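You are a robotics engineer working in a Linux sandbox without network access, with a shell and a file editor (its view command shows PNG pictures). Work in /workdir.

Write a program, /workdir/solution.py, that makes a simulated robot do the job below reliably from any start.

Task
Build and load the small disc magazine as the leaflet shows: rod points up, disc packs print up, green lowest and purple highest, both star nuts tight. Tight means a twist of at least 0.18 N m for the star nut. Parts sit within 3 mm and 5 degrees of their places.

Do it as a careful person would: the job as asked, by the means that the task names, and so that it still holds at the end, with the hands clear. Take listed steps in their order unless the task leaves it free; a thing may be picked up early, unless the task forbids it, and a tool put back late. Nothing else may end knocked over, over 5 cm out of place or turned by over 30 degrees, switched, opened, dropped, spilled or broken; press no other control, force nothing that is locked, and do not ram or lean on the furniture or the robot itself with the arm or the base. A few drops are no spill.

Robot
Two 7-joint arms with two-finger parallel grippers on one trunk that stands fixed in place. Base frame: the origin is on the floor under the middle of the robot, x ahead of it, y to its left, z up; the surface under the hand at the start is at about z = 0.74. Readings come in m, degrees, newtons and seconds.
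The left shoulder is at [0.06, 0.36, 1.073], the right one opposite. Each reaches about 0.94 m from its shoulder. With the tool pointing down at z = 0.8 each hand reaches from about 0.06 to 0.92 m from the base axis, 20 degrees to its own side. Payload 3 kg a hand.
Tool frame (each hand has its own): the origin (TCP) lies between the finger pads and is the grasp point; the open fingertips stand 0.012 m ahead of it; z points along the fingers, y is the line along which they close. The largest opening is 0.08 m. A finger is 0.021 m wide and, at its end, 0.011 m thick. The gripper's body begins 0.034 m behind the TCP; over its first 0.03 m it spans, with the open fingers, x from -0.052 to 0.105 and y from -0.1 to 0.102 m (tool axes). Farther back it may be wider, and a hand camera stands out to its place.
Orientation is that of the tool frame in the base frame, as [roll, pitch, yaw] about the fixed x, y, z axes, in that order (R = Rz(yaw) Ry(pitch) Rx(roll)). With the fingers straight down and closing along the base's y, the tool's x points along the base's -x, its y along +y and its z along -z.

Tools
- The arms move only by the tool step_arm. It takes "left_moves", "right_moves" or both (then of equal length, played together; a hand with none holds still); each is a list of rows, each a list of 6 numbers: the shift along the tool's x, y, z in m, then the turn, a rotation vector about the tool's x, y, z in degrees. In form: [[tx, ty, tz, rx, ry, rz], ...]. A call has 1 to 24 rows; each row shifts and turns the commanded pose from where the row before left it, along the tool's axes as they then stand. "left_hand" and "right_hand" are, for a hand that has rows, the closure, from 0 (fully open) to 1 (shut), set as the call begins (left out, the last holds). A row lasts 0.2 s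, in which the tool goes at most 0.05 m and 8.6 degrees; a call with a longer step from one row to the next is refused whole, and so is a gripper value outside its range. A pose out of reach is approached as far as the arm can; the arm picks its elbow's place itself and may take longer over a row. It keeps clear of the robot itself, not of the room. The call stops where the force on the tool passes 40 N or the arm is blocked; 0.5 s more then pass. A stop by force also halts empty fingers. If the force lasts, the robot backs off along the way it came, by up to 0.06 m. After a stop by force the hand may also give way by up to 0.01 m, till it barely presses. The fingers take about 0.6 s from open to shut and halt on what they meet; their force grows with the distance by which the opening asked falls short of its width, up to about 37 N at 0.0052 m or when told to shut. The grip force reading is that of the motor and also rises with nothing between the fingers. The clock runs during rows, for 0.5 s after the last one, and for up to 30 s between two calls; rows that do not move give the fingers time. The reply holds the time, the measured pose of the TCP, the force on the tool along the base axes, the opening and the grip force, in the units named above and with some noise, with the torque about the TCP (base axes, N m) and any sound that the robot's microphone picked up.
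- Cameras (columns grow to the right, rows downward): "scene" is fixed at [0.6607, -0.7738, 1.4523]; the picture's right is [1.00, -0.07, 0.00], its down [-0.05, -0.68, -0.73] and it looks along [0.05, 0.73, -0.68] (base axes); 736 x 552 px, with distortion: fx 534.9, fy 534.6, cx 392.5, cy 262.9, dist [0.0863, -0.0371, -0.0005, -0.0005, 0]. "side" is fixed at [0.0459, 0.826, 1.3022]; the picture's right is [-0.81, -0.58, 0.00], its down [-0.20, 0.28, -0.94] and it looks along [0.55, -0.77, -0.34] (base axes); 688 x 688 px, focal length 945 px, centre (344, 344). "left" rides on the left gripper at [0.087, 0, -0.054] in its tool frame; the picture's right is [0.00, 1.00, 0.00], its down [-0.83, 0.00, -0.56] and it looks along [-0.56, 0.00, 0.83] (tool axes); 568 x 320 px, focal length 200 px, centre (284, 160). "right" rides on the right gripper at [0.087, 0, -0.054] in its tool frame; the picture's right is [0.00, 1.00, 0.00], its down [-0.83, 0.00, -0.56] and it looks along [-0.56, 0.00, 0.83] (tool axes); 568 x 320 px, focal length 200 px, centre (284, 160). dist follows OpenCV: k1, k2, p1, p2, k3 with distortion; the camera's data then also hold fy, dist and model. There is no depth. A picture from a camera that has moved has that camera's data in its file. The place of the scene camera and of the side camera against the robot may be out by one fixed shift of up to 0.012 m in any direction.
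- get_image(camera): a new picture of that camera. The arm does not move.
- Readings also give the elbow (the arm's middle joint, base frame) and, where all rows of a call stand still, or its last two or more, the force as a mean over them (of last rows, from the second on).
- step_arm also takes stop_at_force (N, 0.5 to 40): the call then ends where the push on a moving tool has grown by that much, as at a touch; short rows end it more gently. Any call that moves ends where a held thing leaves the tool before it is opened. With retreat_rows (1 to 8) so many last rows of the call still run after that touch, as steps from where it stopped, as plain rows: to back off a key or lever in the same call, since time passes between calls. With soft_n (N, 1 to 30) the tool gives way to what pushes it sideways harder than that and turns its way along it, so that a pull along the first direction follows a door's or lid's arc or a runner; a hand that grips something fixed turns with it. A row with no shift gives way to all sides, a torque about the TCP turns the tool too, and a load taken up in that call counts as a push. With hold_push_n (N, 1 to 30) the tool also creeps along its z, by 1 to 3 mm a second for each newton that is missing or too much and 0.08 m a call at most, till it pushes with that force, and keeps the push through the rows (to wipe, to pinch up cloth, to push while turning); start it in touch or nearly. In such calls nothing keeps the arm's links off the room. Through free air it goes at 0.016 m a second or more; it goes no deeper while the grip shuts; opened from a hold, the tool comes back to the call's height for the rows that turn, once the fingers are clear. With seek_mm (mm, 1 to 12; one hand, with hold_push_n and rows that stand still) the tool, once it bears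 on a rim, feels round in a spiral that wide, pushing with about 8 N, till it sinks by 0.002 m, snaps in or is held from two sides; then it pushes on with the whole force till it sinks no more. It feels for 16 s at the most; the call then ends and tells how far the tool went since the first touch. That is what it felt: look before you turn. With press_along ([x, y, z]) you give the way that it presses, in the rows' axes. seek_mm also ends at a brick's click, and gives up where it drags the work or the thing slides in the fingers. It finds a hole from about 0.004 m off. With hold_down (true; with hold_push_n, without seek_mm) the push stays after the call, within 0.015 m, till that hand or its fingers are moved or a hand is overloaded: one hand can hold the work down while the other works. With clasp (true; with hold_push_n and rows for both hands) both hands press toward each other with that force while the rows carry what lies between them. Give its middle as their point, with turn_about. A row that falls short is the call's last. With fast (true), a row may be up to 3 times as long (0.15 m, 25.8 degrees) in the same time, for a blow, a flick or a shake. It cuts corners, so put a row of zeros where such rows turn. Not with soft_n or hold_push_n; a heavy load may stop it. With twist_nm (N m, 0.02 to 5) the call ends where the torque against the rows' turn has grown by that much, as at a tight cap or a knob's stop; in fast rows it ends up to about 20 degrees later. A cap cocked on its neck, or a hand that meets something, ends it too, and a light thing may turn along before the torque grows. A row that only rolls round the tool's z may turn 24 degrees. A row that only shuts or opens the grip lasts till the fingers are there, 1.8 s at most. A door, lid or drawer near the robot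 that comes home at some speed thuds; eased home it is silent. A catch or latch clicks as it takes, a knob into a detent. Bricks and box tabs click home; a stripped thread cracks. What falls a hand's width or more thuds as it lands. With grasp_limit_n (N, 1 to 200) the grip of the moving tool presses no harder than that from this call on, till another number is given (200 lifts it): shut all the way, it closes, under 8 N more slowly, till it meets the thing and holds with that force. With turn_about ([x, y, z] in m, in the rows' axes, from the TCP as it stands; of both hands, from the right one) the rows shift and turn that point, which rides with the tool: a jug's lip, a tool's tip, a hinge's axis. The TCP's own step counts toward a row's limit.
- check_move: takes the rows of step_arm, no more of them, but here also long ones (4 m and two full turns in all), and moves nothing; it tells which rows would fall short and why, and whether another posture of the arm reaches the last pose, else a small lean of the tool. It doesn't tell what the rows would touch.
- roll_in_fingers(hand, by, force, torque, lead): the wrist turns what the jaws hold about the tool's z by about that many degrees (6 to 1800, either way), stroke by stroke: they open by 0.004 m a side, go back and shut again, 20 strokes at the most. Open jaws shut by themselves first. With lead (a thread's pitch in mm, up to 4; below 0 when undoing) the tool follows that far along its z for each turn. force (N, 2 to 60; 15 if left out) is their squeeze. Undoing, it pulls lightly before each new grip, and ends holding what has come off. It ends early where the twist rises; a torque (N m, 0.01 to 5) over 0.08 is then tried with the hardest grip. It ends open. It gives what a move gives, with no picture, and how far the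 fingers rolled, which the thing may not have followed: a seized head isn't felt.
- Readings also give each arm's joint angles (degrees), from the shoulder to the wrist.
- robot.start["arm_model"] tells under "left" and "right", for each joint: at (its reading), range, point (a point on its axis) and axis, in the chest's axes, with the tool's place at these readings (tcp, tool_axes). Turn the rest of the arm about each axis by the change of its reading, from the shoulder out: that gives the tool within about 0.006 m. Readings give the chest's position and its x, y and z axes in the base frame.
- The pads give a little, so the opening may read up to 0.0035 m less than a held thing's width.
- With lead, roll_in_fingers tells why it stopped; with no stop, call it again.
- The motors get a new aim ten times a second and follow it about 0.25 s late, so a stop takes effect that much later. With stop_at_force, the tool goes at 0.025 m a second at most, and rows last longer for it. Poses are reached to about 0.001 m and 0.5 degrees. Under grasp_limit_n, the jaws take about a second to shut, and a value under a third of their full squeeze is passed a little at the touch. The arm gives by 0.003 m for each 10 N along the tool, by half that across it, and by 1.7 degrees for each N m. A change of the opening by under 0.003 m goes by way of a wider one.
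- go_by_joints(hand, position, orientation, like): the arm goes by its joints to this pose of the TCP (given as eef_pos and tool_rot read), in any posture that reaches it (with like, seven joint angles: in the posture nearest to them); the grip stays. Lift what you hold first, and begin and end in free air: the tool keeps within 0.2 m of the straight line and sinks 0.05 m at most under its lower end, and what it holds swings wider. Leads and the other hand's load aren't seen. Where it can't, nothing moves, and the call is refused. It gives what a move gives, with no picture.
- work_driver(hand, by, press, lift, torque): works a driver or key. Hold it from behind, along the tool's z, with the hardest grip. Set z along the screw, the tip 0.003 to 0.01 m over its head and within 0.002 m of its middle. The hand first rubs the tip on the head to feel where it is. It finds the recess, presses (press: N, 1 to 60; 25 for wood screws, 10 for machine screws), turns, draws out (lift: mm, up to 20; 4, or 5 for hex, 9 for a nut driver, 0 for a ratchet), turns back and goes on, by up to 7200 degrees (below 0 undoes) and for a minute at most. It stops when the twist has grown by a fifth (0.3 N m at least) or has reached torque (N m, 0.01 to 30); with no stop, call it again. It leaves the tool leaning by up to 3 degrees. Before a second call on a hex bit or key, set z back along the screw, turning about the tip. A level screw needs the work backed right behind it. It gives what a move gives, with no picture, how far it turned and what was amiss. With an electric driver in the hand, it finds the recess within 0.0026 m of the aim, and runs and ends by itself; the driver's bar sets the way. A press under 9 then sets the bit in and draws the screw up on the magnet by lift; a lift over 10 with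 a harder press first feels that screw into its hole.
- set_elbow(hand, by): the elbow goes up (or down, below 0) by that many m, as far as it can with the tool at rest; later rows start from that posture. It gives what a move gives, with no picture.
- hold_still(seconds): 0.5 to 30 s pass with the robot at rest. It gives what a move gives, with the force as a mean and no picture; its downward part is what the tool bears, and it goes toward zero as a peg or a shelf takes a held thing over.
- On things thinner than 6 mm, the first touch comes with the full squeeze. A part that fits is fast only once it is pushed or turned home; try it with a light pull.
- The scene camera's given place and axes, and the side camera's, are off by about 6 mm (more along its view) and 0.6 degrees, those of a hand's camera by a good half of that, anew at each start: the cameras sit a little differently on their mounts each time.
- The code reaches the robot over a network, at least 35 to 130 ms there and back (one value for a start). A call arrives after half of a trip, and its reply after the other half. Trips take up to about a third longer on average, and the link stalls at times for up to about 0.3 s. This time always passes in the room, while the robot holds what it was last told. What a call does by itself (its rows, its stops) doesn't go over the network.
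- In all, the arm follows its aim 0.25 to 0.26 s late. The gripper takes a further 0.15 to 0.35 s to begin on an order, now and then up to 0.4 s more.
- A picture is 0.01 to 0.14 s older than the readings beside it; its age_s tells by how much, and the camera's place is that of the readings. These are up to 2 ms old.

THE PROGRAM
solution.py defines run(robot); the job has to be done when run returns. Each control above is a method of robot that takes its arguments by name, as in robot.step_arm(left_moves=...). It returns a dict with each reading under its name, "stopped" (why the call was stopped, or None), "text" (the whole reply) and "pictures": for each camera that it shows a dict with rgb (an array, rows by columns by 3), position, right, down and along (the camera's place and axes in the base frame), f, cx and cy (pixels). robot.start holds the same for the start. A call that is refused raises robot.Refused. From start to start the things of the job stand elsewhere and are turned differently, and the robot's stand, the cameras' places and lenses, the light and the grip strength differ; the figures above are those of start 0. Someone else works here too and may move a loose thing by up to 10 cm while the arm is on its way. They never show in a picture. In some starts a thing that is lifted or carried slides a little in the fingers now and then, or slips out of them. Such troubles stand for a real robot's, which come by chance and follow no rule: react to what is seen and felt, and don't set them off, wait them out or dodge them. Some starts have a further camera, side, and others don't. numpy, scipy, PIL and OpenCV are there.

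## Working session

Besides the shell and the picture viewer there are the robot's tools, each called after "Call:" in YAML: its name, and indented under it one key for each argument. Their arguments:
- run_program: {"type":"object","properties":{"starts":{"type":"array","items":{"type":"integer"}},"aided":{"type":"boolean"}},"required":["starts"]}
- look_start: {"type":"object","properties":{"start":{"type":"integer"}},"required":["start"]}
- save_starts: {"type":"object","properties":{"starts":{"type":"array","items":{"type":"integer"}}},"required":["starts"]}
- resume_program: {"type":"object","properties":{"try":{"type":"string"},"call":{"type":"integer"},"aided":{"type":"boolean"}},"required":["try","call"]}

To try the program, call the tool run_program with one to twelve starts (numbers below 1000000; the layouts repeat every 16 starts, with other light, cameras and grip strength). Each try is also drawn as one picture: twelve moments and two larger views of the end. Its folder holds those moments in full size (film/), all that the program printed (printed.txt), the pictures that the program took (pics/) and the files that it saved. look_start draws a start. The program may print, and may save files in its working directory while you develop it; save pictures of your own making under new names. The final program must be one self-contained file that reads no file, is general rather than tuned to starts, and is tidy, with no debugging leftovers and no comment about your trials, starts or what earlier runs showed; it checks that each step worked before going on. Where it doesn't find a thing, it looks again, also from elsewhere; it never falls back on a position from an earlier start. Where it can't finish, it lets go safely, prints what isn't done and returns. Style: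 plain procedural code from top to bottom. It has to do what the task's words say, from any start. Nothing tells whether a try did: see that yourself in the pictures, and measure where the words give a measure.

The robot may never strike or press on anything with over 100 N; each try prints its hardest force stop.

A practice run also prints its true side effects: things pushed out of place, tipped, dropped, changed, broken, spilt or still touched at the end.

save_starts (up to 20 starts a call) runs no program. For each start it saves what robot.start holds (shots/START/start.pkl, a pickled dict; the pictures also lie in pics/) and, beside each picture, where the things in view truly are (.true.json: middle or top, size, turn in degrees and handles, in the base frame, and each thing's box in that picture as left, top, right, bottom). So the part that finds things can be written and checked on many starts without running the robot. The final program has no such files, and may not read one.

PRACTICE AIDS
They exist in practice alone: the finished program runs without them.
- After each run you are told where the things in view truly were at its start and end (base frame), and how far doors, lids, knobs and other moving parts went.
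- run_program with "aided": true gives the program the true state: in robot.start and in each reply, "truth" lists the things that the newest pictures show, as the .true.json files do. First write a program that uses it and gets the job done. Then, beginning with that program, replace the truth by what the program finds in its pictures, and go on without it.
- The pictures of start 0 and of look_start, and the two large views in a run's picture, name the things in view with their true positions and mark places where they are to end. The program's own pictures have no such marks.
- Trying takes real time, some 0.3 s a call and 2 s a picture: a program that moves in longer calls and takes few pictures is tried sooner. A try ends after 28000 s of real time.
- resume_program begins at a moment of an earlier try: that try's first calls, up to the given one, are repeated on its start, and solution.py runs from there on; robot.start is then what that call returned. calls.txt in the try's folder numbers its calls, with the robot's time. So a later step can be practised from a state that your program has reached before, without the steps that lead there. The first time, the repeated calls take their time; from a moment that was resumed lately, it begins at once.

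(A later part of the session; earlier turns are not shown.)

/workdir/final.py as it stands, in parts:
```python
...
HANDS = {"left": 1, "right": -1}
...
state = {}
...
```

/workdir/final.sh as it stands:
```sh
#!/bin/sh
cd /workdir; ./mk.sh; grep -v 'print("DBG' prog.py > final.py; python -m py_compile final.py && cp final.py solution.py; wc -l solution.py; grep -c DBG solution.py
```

```bash
cd /workdir && grep -n -A14 "^def call" solution.py && sed -n 1660,1720p solution.py && sed -n 1,482p runs/044_start236/calls.txt | awk '{print $4}' | sort | uniq -c
```

```text
75:def call(name, **arguments):
76-    reply = getattr(state["robot"], name)(**arguments)
77-    if "left_eef_pos" in reply:
78-        state["reading"] = reply
79-    return reply
80-
81-
82-def reading(hand, name):
83-    return state["reading"][hand + "_" + name]
84-
85-
86-def kind_of(name):
87-    return name.split()[0]
88-
89-
        if (tool_of(hand) @ frame)[2, 3] < TABLE + guided:
            if kind in PACKS:
                settle(hand, at_height(tool, tool_of(hand)[2, 3]), frame[:3, 3])
            return
        move(hand, shifted(tool_of(hand), 0.004 * UP), 0.01)
    state["failed"].append(put)
    raise Mishap("The %s does not go in." % held["name"])


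def tighten(hand):
    """Turns a seated nut on with the hardest grip, till it resists well or slips in the fingers. Gives the twist reached."""
    opening, twists = reading(hand, "width"), [0, 0]
    if HANDS[hand] * (reading(hand, "joint angles")[6] - MID_WRIST) < 0:
        move(hand, tool_of(hand) @ turn("z", -60))
    set_jaws(hand, 0)
    while len(twists) < 22 and np.mean(twists[-3:]) < FIRM_TWIST:
        twists.append(call("step_arm", **{hand + "_moves": [[0, 0, 0, 0, 0, 3]]})[hand + "_torque"][2])
    set_jaws(hand, opening)
    return np.convolve(twists, np.ones(3) / 3).max()


def screw_down(seat):
    """Rolls the held nut down its post, and tightens it."""
    held, state["held"] = state["held"], None
    state["missing"][held["name"]] = seat
    for _ in range(6):
        text = call("roll_in_fingers", hand=held["hand"], by=1800, force=15, torque=0.25, lead=1.0)["text"]
        if "rose to the torque" in text and tighten(held["hand"]) > LEAST_TWIST:
            note(held["name"], state["missing"].pop(held["name"]))
            return rise(held["hand"])
    raise Mishap("The %s does not get tight." % held["name"])


def install(plan):
    """Fits a part as planned, and checks in a picture that it sits in its place. A nut may be on its post already."""
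    name, kind = plan["name"], kind_of(plan["name"])
    posts = [place for place, seat in seats(kind).items() if kind == "nut" and norm((state["things"][name] - seat)[:3, 3] * (1, 1, 0.3)) < 0.003]
    place = (posts or list(seats(kind)))[0]
    if posts:
        take(plan)
    else:
        fetch(plan)
        insert(plan["put"], place)
    hand = state["held"]["hand"]
    seat = seats(kind, hand)[place]
    if kind == "nut":
        screw_down(seat)
    else:
        let_go(seat)
    support = matches(name, seat, look(hand), 2)[-1]
    if support < 0.33:
        give_up_place(name)
    state["fitted"][name] = kind, place


def recover():
    """After a mishap: puts down what is held, lifts the hands and finds the parts that have gone astray."""
    if state["held"]:
        put_aside()
    for hand in HANDS:
        rise(hand)
     80 get_image
      6 roll_in_fingers
    396 step_arm
```

```bash
cd /workdir && python - <<'E'
s=open('final.py').read()
old='''    if "left_eef_pos" in reply:
        state["reading"] = reply
'''
new='''    import sys as _s
    state["n"] = state.get("n", 0) + 1
    if "left_eef_pos" in reply:
        big = max(norm(reply[h + "_contact_force"]) for h in HANDS)
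        if reply.get("stopped") or big > 15 or name == "roll_in_fingers":
            f, st = _s._getframe(1), []
            while f and f.f_code.co_name != "run":
                st.append(f.f_code.co_name); f = f.f_back
            print(state["n"], reply.get("time"), name, "/".join(st[::-1]), {k: v for k, v in arguments.items() if "moves" not in k}, "|", reply.get("stopped"), "|", [reply[h + "_contact_force"] for h in HANDS], [reply[h + "_eef_pos"] for h in HANDS], reply["text"][:400].replace("\\n", " ") if name == "roll_in_fingers" else "")
        state["reading"] = reply
'''
assert old in s
open('diag.py','w').write(s.replace(old,new))
E
cp diag.py solution.py
```

```text
(no output)
```

Call:
run_program:
  starts: [236]

```text
start 236: the program ran to its end; ended at 1145 s after 509 calls; force stops 0; side effects: none; picture: runs/045_start236/film.png
truly, at the start (base frame, m): lift cylinder middle [0.65, 0.045, 0.764], turned -61.0 degrees; lift plate middle [0.833, 0.183, 0.747], turned 163.0 degrees; guide rod middle [0.72, 0.23, 0.801], turned -91.0 degrees; guide rod middle [0.719, 0.184, 0.801], turned -91.0 degrees; guide rod middle [0.718, 0.138, 0.801], turned -91.0 degrees; guide rod middle [0.717, 0.092, 0.801], turned -91.0 degrees; fine disc pack middle [0.607, -0.192, 0.747], turned 1.0 degrees; medium disc pack middle [0.588, 0.12, 0.747], turned 38.0 degrees; coarse disc pack middle [0.726, -0.166, 0.747], turned 168.0 degrees; ring plate middle [0.728, -0.243, 0.745], turned -179.0 degrees; star nut middle [0.706, -0.368, 0.749], turned -19.0 degrees; star nut middle [0.85, -0.228, 0.749], turned -121.0 degrees; rod block middle [0.718, 0.161, 0.754], turned -91.0 degrees
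truly, at the end (base frame, m): lift cylinder middle [0.73, -0.03, 0.772], turned 35.0 degrees; lift plate middle [0.731, -0.03, 0.792], turned -159.0 degrees; guide rod middle [0.748, -0.005, 0.801], turned -110.0 degrees; guide rod middle [0.712, -0.004, 0.801], turned -165.0 degrees; guide rod middle [0.712, -0.056, 0.801], turned -75.0 degrees; guide rod middle [0.748, -0.056, 0.801], turned -65.0 degrees; fine disc pack middle [0.731, -0.03, 0.806], turned 22.0 degrees; medium disc pack middle [0.73, -0.03, 0.821], turned 27.0 degrees; coarse disc pack middle [0.73, -0.03, 0.836], turned -172.0 degrees; ring plate middle [0.731, -0.031, 0.85], turned -90.0 degrees; star nut middle [0.73, -0.082, 0.864], turned -35.0 degrees; star nut middle [0.73, 0.022, 0.864], turned -98.0 degrees
eft_joint angles: [-9.9, 3.6, -6.7, 116.7, 0.2, 59.5, -16.7] left_elbow: [0.1593, 0.3909, 1.3831] right_eef_pos: [0.7299, -0.0824, 0.876] right_tool_rot: [179.8, -0
496 968.6 step_arm persist/do_step/install/insert/feel_to/move/follow {'stop_at_force': 5} | stopped in row 3 (right hand): the force on the tool changed by as much as was asked; the commanded pose now lies on the row's line, as far along as the tool got | [[-0.3, -0.1, -0.1], [-0.2, 0.0, -0.2]] [[0.6007, 0.5202, 1.0536], [0.73, 0.0224, 0.8812]] 
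497 1032.9 roll_in_fingers persist/do_step/install/screw_down {'hand': 'right', 'by': 1800, 'force': 15, 'torque': 0.25, 'lead': 1.0} | None | [[0.5, -0.3, -0.2], [-0.2, 0.2, 0.0]] [[0.6007, 0.5202, 1.0536], [0.7301, 0.0218, 0.8778]] time: 1032.9 left_eef_pos: [0.6007, 0.5202, 1.0536] left_tool_rot: [179.7, 0.1, 179.9] left_contact_force: [0.5, -0.3, -0.2] left_mean force: [0.1, -0.12, 0.04] left_torque: [0.03, -0.01, -0.02] left_width: 0.0586 left_grasp_force: 0.0 left_joint angles: [-9.9, 3.6, -6.7, 116.8, 0.2, 59.4, -16.7] left_elbow: [0.1594, 0.3881, 1.3833] right_eef_pos: [0.7301, 0.0218, 0.8778] right_tool_rot: [179.9, -
498 1096.7 roll_in_fingers persist/do_step/install/screw_down {'hand': 'right', 'by': 1800, 'force': 15, 'torque': 0.25, 'lead': 1.0} | None | [[-0.2, -0.3, 0.1], [-0.3, -0.1, 0.5]] [[0.6007, 0.5202, 1.0536], [0.7302, 0.0217, 0.8758]] time: 1096.7 left_eef_pos: [0.6007, 0.5202, 1.0536] left_tool_rot: [179.7, 0.1, 179.9] left_contact_force: [-0.2, -0.3, 0.1] left_mean force: [-0.12, 0.15, -0.1] left_torque: [-0.03, 0.0, 0.01] left_width: 0.0586 left_grasp_force: 0.1 left_joint angles: [-9.9, 3.6, -6.7, 116.8, 0.2, 59.4, -16.7] left_elbow: [0.1594, 0.3881, 1.3833] right_eef_pos: [0.7302, 0.0217, 0.8758] right_tool_rot: [179.2, -0
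499 1132.9 roll_in_fingers persist/do_step/install/screw_down {'hand': 'right', 'by': 1800, 'force': 15, 'torque': 0.25, 'lead': 1.0} | the twist at the wrist rose to the torque asked for | [[-1.0, 0.8, 0.3], [0.5, 0.2, -0.5]] [[0.6007, 0.5202, 1.0536], [0.7301, 0.0214, 0.8748]] time: 1132.9 left_eef_pos: [0.6007, 0.5202, 1.0536] left_tool_rot: [179.7, 0.1, 179.9] left_contact_force: [-1.0, 0.8, 0.3] left_mean force: [-0.08, -0.14, -0.06] left_torque: [-0.04, -0.01, 0.01] left_width: 0.0586 left_grasp_force: 0.0 left_joint angles: [-9.9, 3.6, -6.7, 116.8, 0.2, 59.4, -16.7] left_elbow: [0.1594, 0.3881, 1.3833] right_eef_pos: [0.7301, 0.0214, 0.8748] right_tool_rot: [-179.6
The magazine is built and loaded.
```

```bash
cd /workdir && cp safe_v6.py solution.py && cmp solution.py final.py && cmp solution.py runs/044_start236/solution.py && echo "restored: same as the tried version"; ls -la v/mid_04* 2>&1; pgrep -af midsheet; cat /tmp/m43.log /tmp/m44.log; echo; cut -c1-330 runs/045_start236/printed.txt | sed 's/persist\/do_step\///; s/the force on the tool changed by as much as was asked; the commanded pose now lies on the row.s line, as far along as the tool got/TOUCH/' | cut -c1-260
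```

```text
restored: same as the tried version
-rw-r--r-- 1 agent agent 2206822 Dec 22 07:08 v/mid_043.png
-rw-r--r-- 1 agent agent 2140148 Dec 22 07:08 v/mid_044.png

58 126.0 step_arm install/insert/feel_to/move/follow {'stop_at_force': 5} | stopped in row 3 (right hand): TOUCH | [[0.0, 0.2, 0.3], [0.3, 0.2, -1.0]] [[0.5988, 0.5192, 1.0522], [0.7302, -0
87 168.7 step_arm install/fetch/carry/follow {} | stopped in row 10 (left hand): the held thing left the tool; the commanded pose is now the measured one | [[0.2, -0.7, 0.6], [-1.3, -1.2, 0.8]] [[0.7574, 0.0725, 0.8742], [0.6008, -0.5215, 1.0532]] 
The plate slipped out of the fingers.
159 321.0 step_arm shift/put_down/feel_to/move/follow {'stop_at_force': 3} | stopped in row 16 (right hand): TOUCH | [[0.4, 0.7, 0.5], [-0.5, 0.0, -0.9]] [[0.5985, 0.5208, 1.0472], [0.6134,
188 366.7 step_arm install/insert/feel_to/move/follow {'stop_at_force': 5} | stopped in row 10 (left hand): TOUCH | [[-0.2, -0.2, 0.3], [0.0, 0.2, -0.6]] [[0.7483, -0.005, 0.8375], [0.6, -0
222 418.1 step_arm install/insert/feel_to/move/follow {'stop_at_force': 5} | stopped in row 11 (right hand): TOUCH | [[-0.6, 0.3, 0.1], [-1.1, 0.1, -0.6]] [[0.5999, 0.5201, 1.0502], [0.7481
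254 466.5 step_arm install/insert/feel_to/move/follow {'stop_at_force': 5} | stopped in row 11 (left hand): TOUCH | [[-0.2, 0.4, 0.5], [0.0, -0.8, 0.3]] [[0.7129, -0.0051, 0.8379], [0.6007,
284 509.4 step_arm install/insert/feel_to/move/follow {'stop_at_force': 5} | stopped in row 11 (left hand): TOUCH | [[0.1, -0.2, -0.2], [0.9, -0.4, -0.7]] [[0.7126, -0.0566, 0.8386], [0.600
410 693.5 step_arm install/insert/feel_to/move/follow {'stop_at_force': 5} | stopped in row 4 (right hand): TOUCH | [[-0.6, 0.6, -0.2], [0.2, -0.8, -1.3]] [[0.6009, 0.5202, 1.054], [0.7307,
422 709.1 step_arm install/insert/feel_to/move/follow {'stop_at_force': 5} | stopped in row 9 (right hand): TOUCH | [[-0.2, 0.2, 0.1], [-0.3, 0.0, 0.6]] [[0.6008, 0.5202, 1.054], [0.7307, -
455 751.8 step_arm install/insert/feel_to/move/follow {'stop_at_force': 5} | stopped in row 2 (right hand): TOUCH | [[-0.4, -0.4, 0.0], [-0.7, 0.3, 0.6]] [[0.6009, 0.5202, 1.0538], [0.7307,
456 817.1 roll_in_fingers install/screw_down {'hand': 'right', 'by': 1800, 'force': 15, 'torque': 0.25, 'lead': 1.0} | None | [[0.4, 0.2, -0.4], [-0.8, 0.0, -0.1]] [[0.6009, 0.5202, 1.0538], [0.73, -0.0818, 0.879]] time: 817.1 left_eef_pos: [0.6009, 0.5202, 1.
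457 883.1 roll_in_fingers install/screw_down {'hand': 'right', 'by': 1800, 'force': 15, 'torque': 0.25, 'lead': 1.0} | None | [[-0.1, 0.4, -0.5], [-0.9, -0.2, 0.5]] [[0.6009, 0.5202, 1.0538], [0.73, -0.0823, 0.8765]] time: 883.1 left_eef_pos: [0.6009, 0.5202, 
458 920.1 roll_in_fingers install/screw_down {'hand': 'right', 'by': 1800, 'force': 15, 'torque': 0.25, 'lead': 1.0} | the twist at the wrist rose to the torque asked for | [[1.2, -0.4, -0.5], [0.3, -0.3, 0.0]] [[0.6009, 0.5202, 1.0538], [0.7299, -0.0824, 0.87
496 968.6 step_arm install/insert/feel_to/move/follow {'stop_at_force': 5} | stopped in row 3 (right hand): TOUCH | [[-0.3, -0.1, -0.1], [-0.2, 0.0, -0.2]] [[0.6007, 0.5202, 1.0536], [0.73,
497 1032.9 roll_in_fingers install/screw_down {'hand': 'right', 'by': 1800, 'force': 15, 'torque': 0.25, 'lead': 1.0} | None | [[0.5, -0.3, -0.2], [-0.2, 0.2, 0.0]] [[0.6007, 0.5202, 1.0536], [0.7301, 0.0218, 0.8778]] time: 1032.9 left_eef_pos: [0.6007, 0.5202
498 1096.7 roll_in_fingers install/screw_down {'hand': 'right', 'by': 1800, 'force': 15, 'torque': 0.25, 'lead': 1.0} | None | [[-0.2, -0.3, 0.1], [-0.3, -0.1, 0.5]] [[0.6007, 0.5202, 1.0536], [0.7302, 0.0217, 0.8758]] time: 1096.7 left_eef_pos: [0.6007, 0.520
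499 1132.9 roll_in_fingers install/screw_down {'hand': 'right', 'by': 1800, 'force': 15, 'torque': 0.25, 'lead': 1.0} | the twist at the wrist rose to the torque asked for | [[-1.0, 0.8, 0.3], [0.5, 0.2, -0.5]] [[0.6007, 0.5202, 1.0536], [0.7301, 0.0214, 0.874
The magazine is built and loaded.
```

View /workdir/v/mid_043.png

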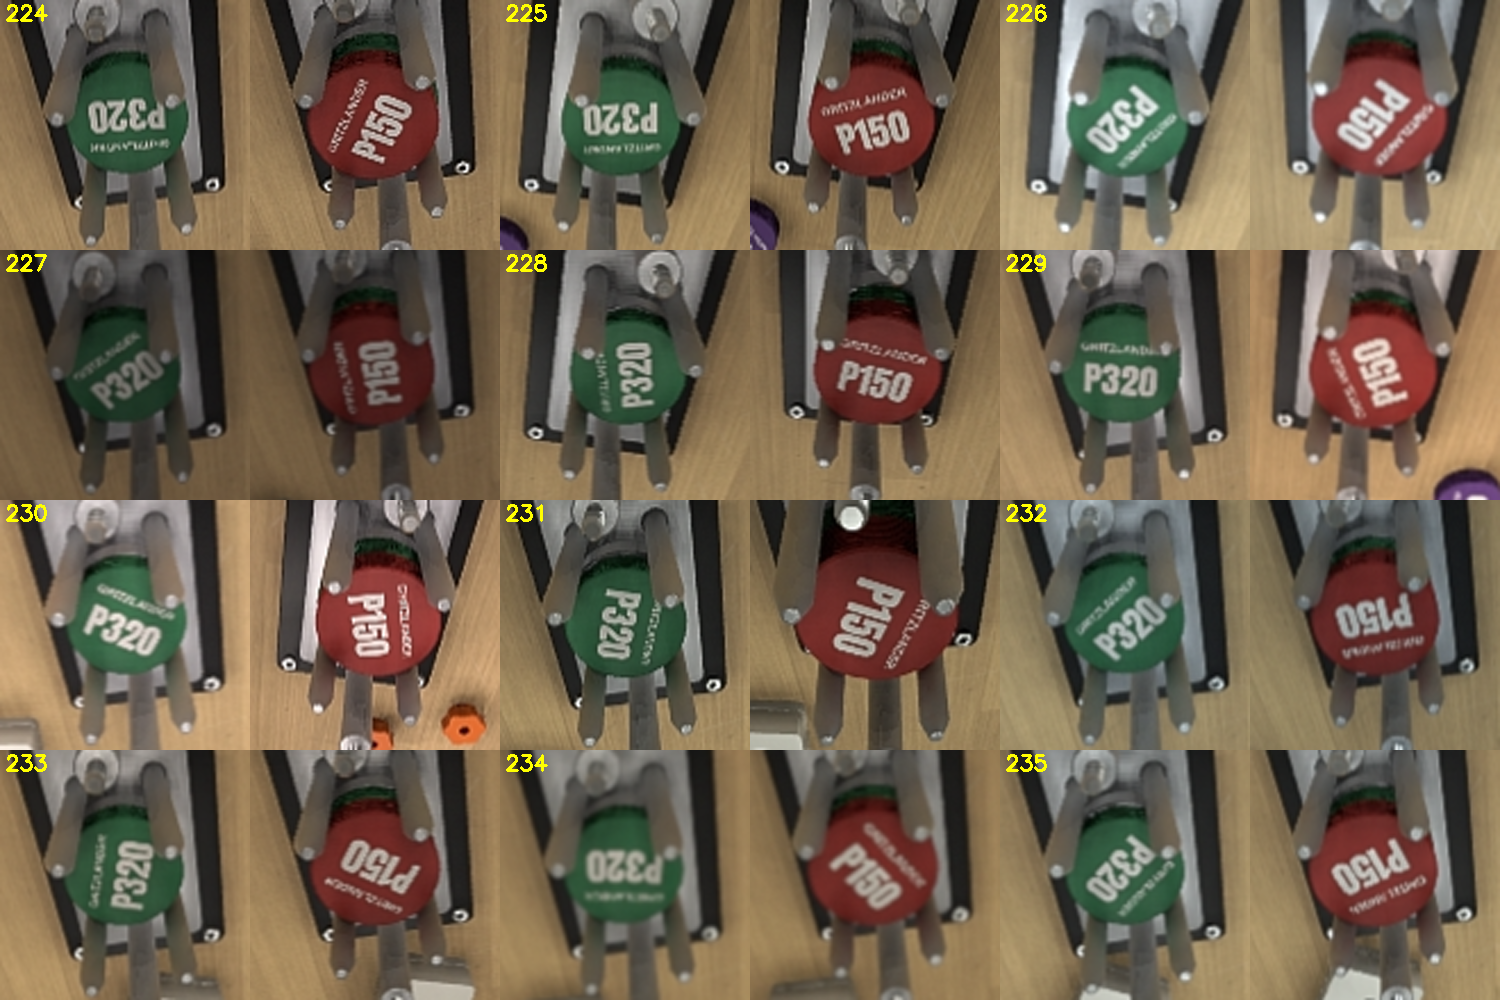

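View /workdir/v/mid_044.png

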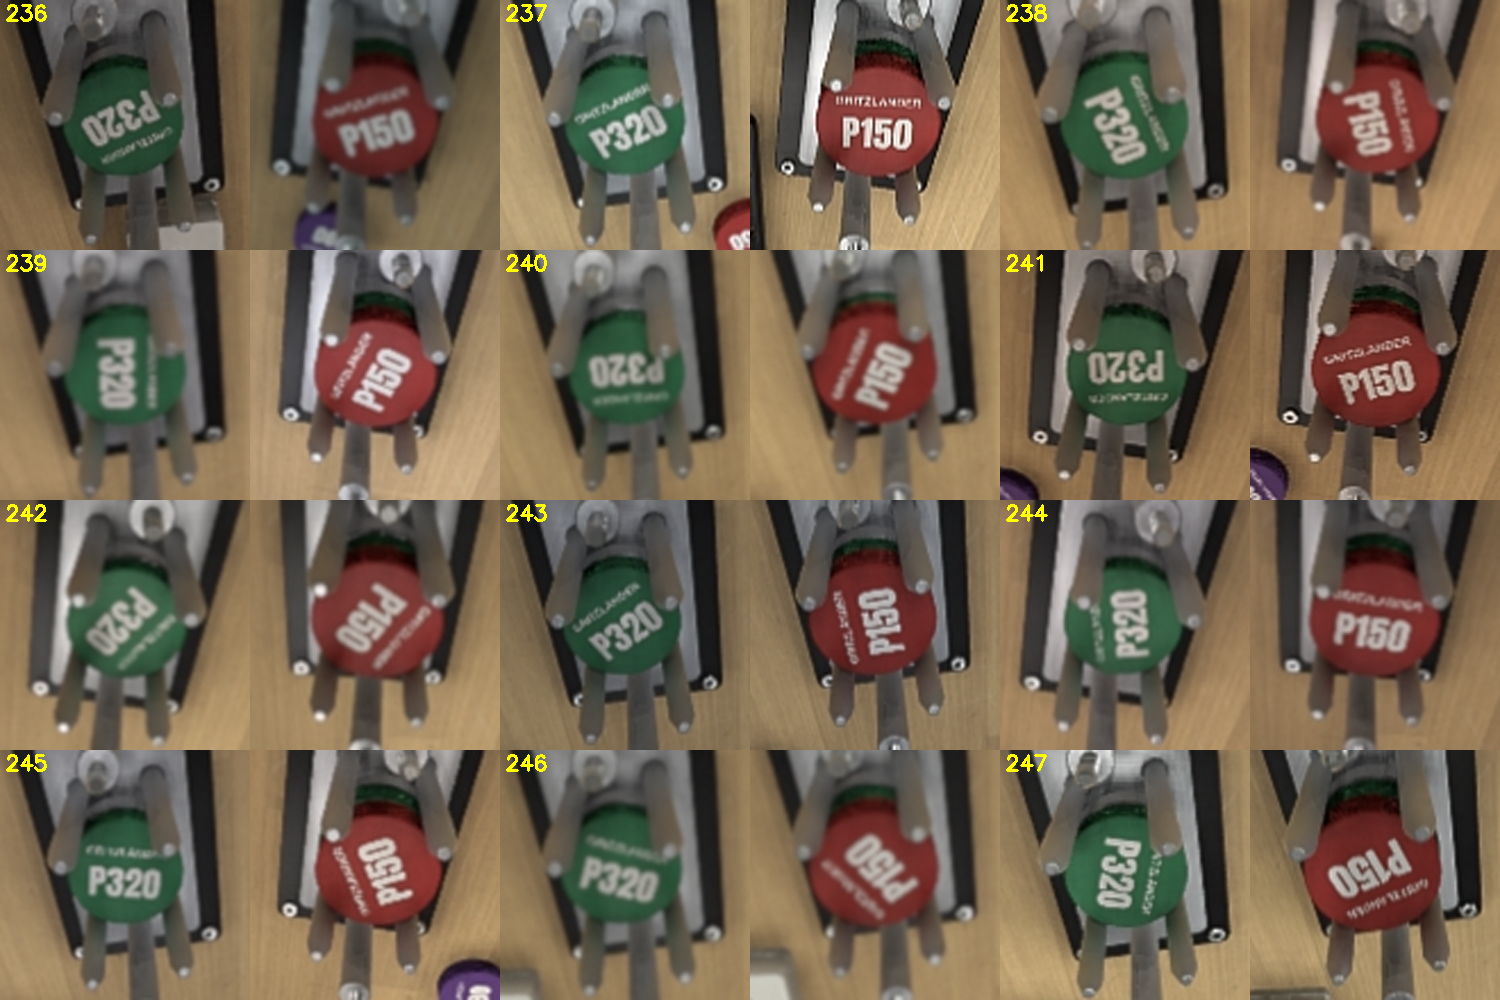

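```bash
cd /workdir && python -c "import ast;ast.parse(open('solution.py').read());print('parses')" && grep -c "_getframe\|DBG\|truth" solution.py; for d in runs/043_start* runs/044_start*; do cmp -s solution.py $d/solution.py || echo "differs $d"; done; echo "tries with slips: $(grep -l 'slipped\|left the tool' runs/04[34]_start*/printed.txt | wc -l)"; echo "built: $(grep -l 'is built and loaded' runs/04[34]_start*/printed.txt | wc -l)"
```

```text
parses
0
tries with slips: 13
built: 24
```

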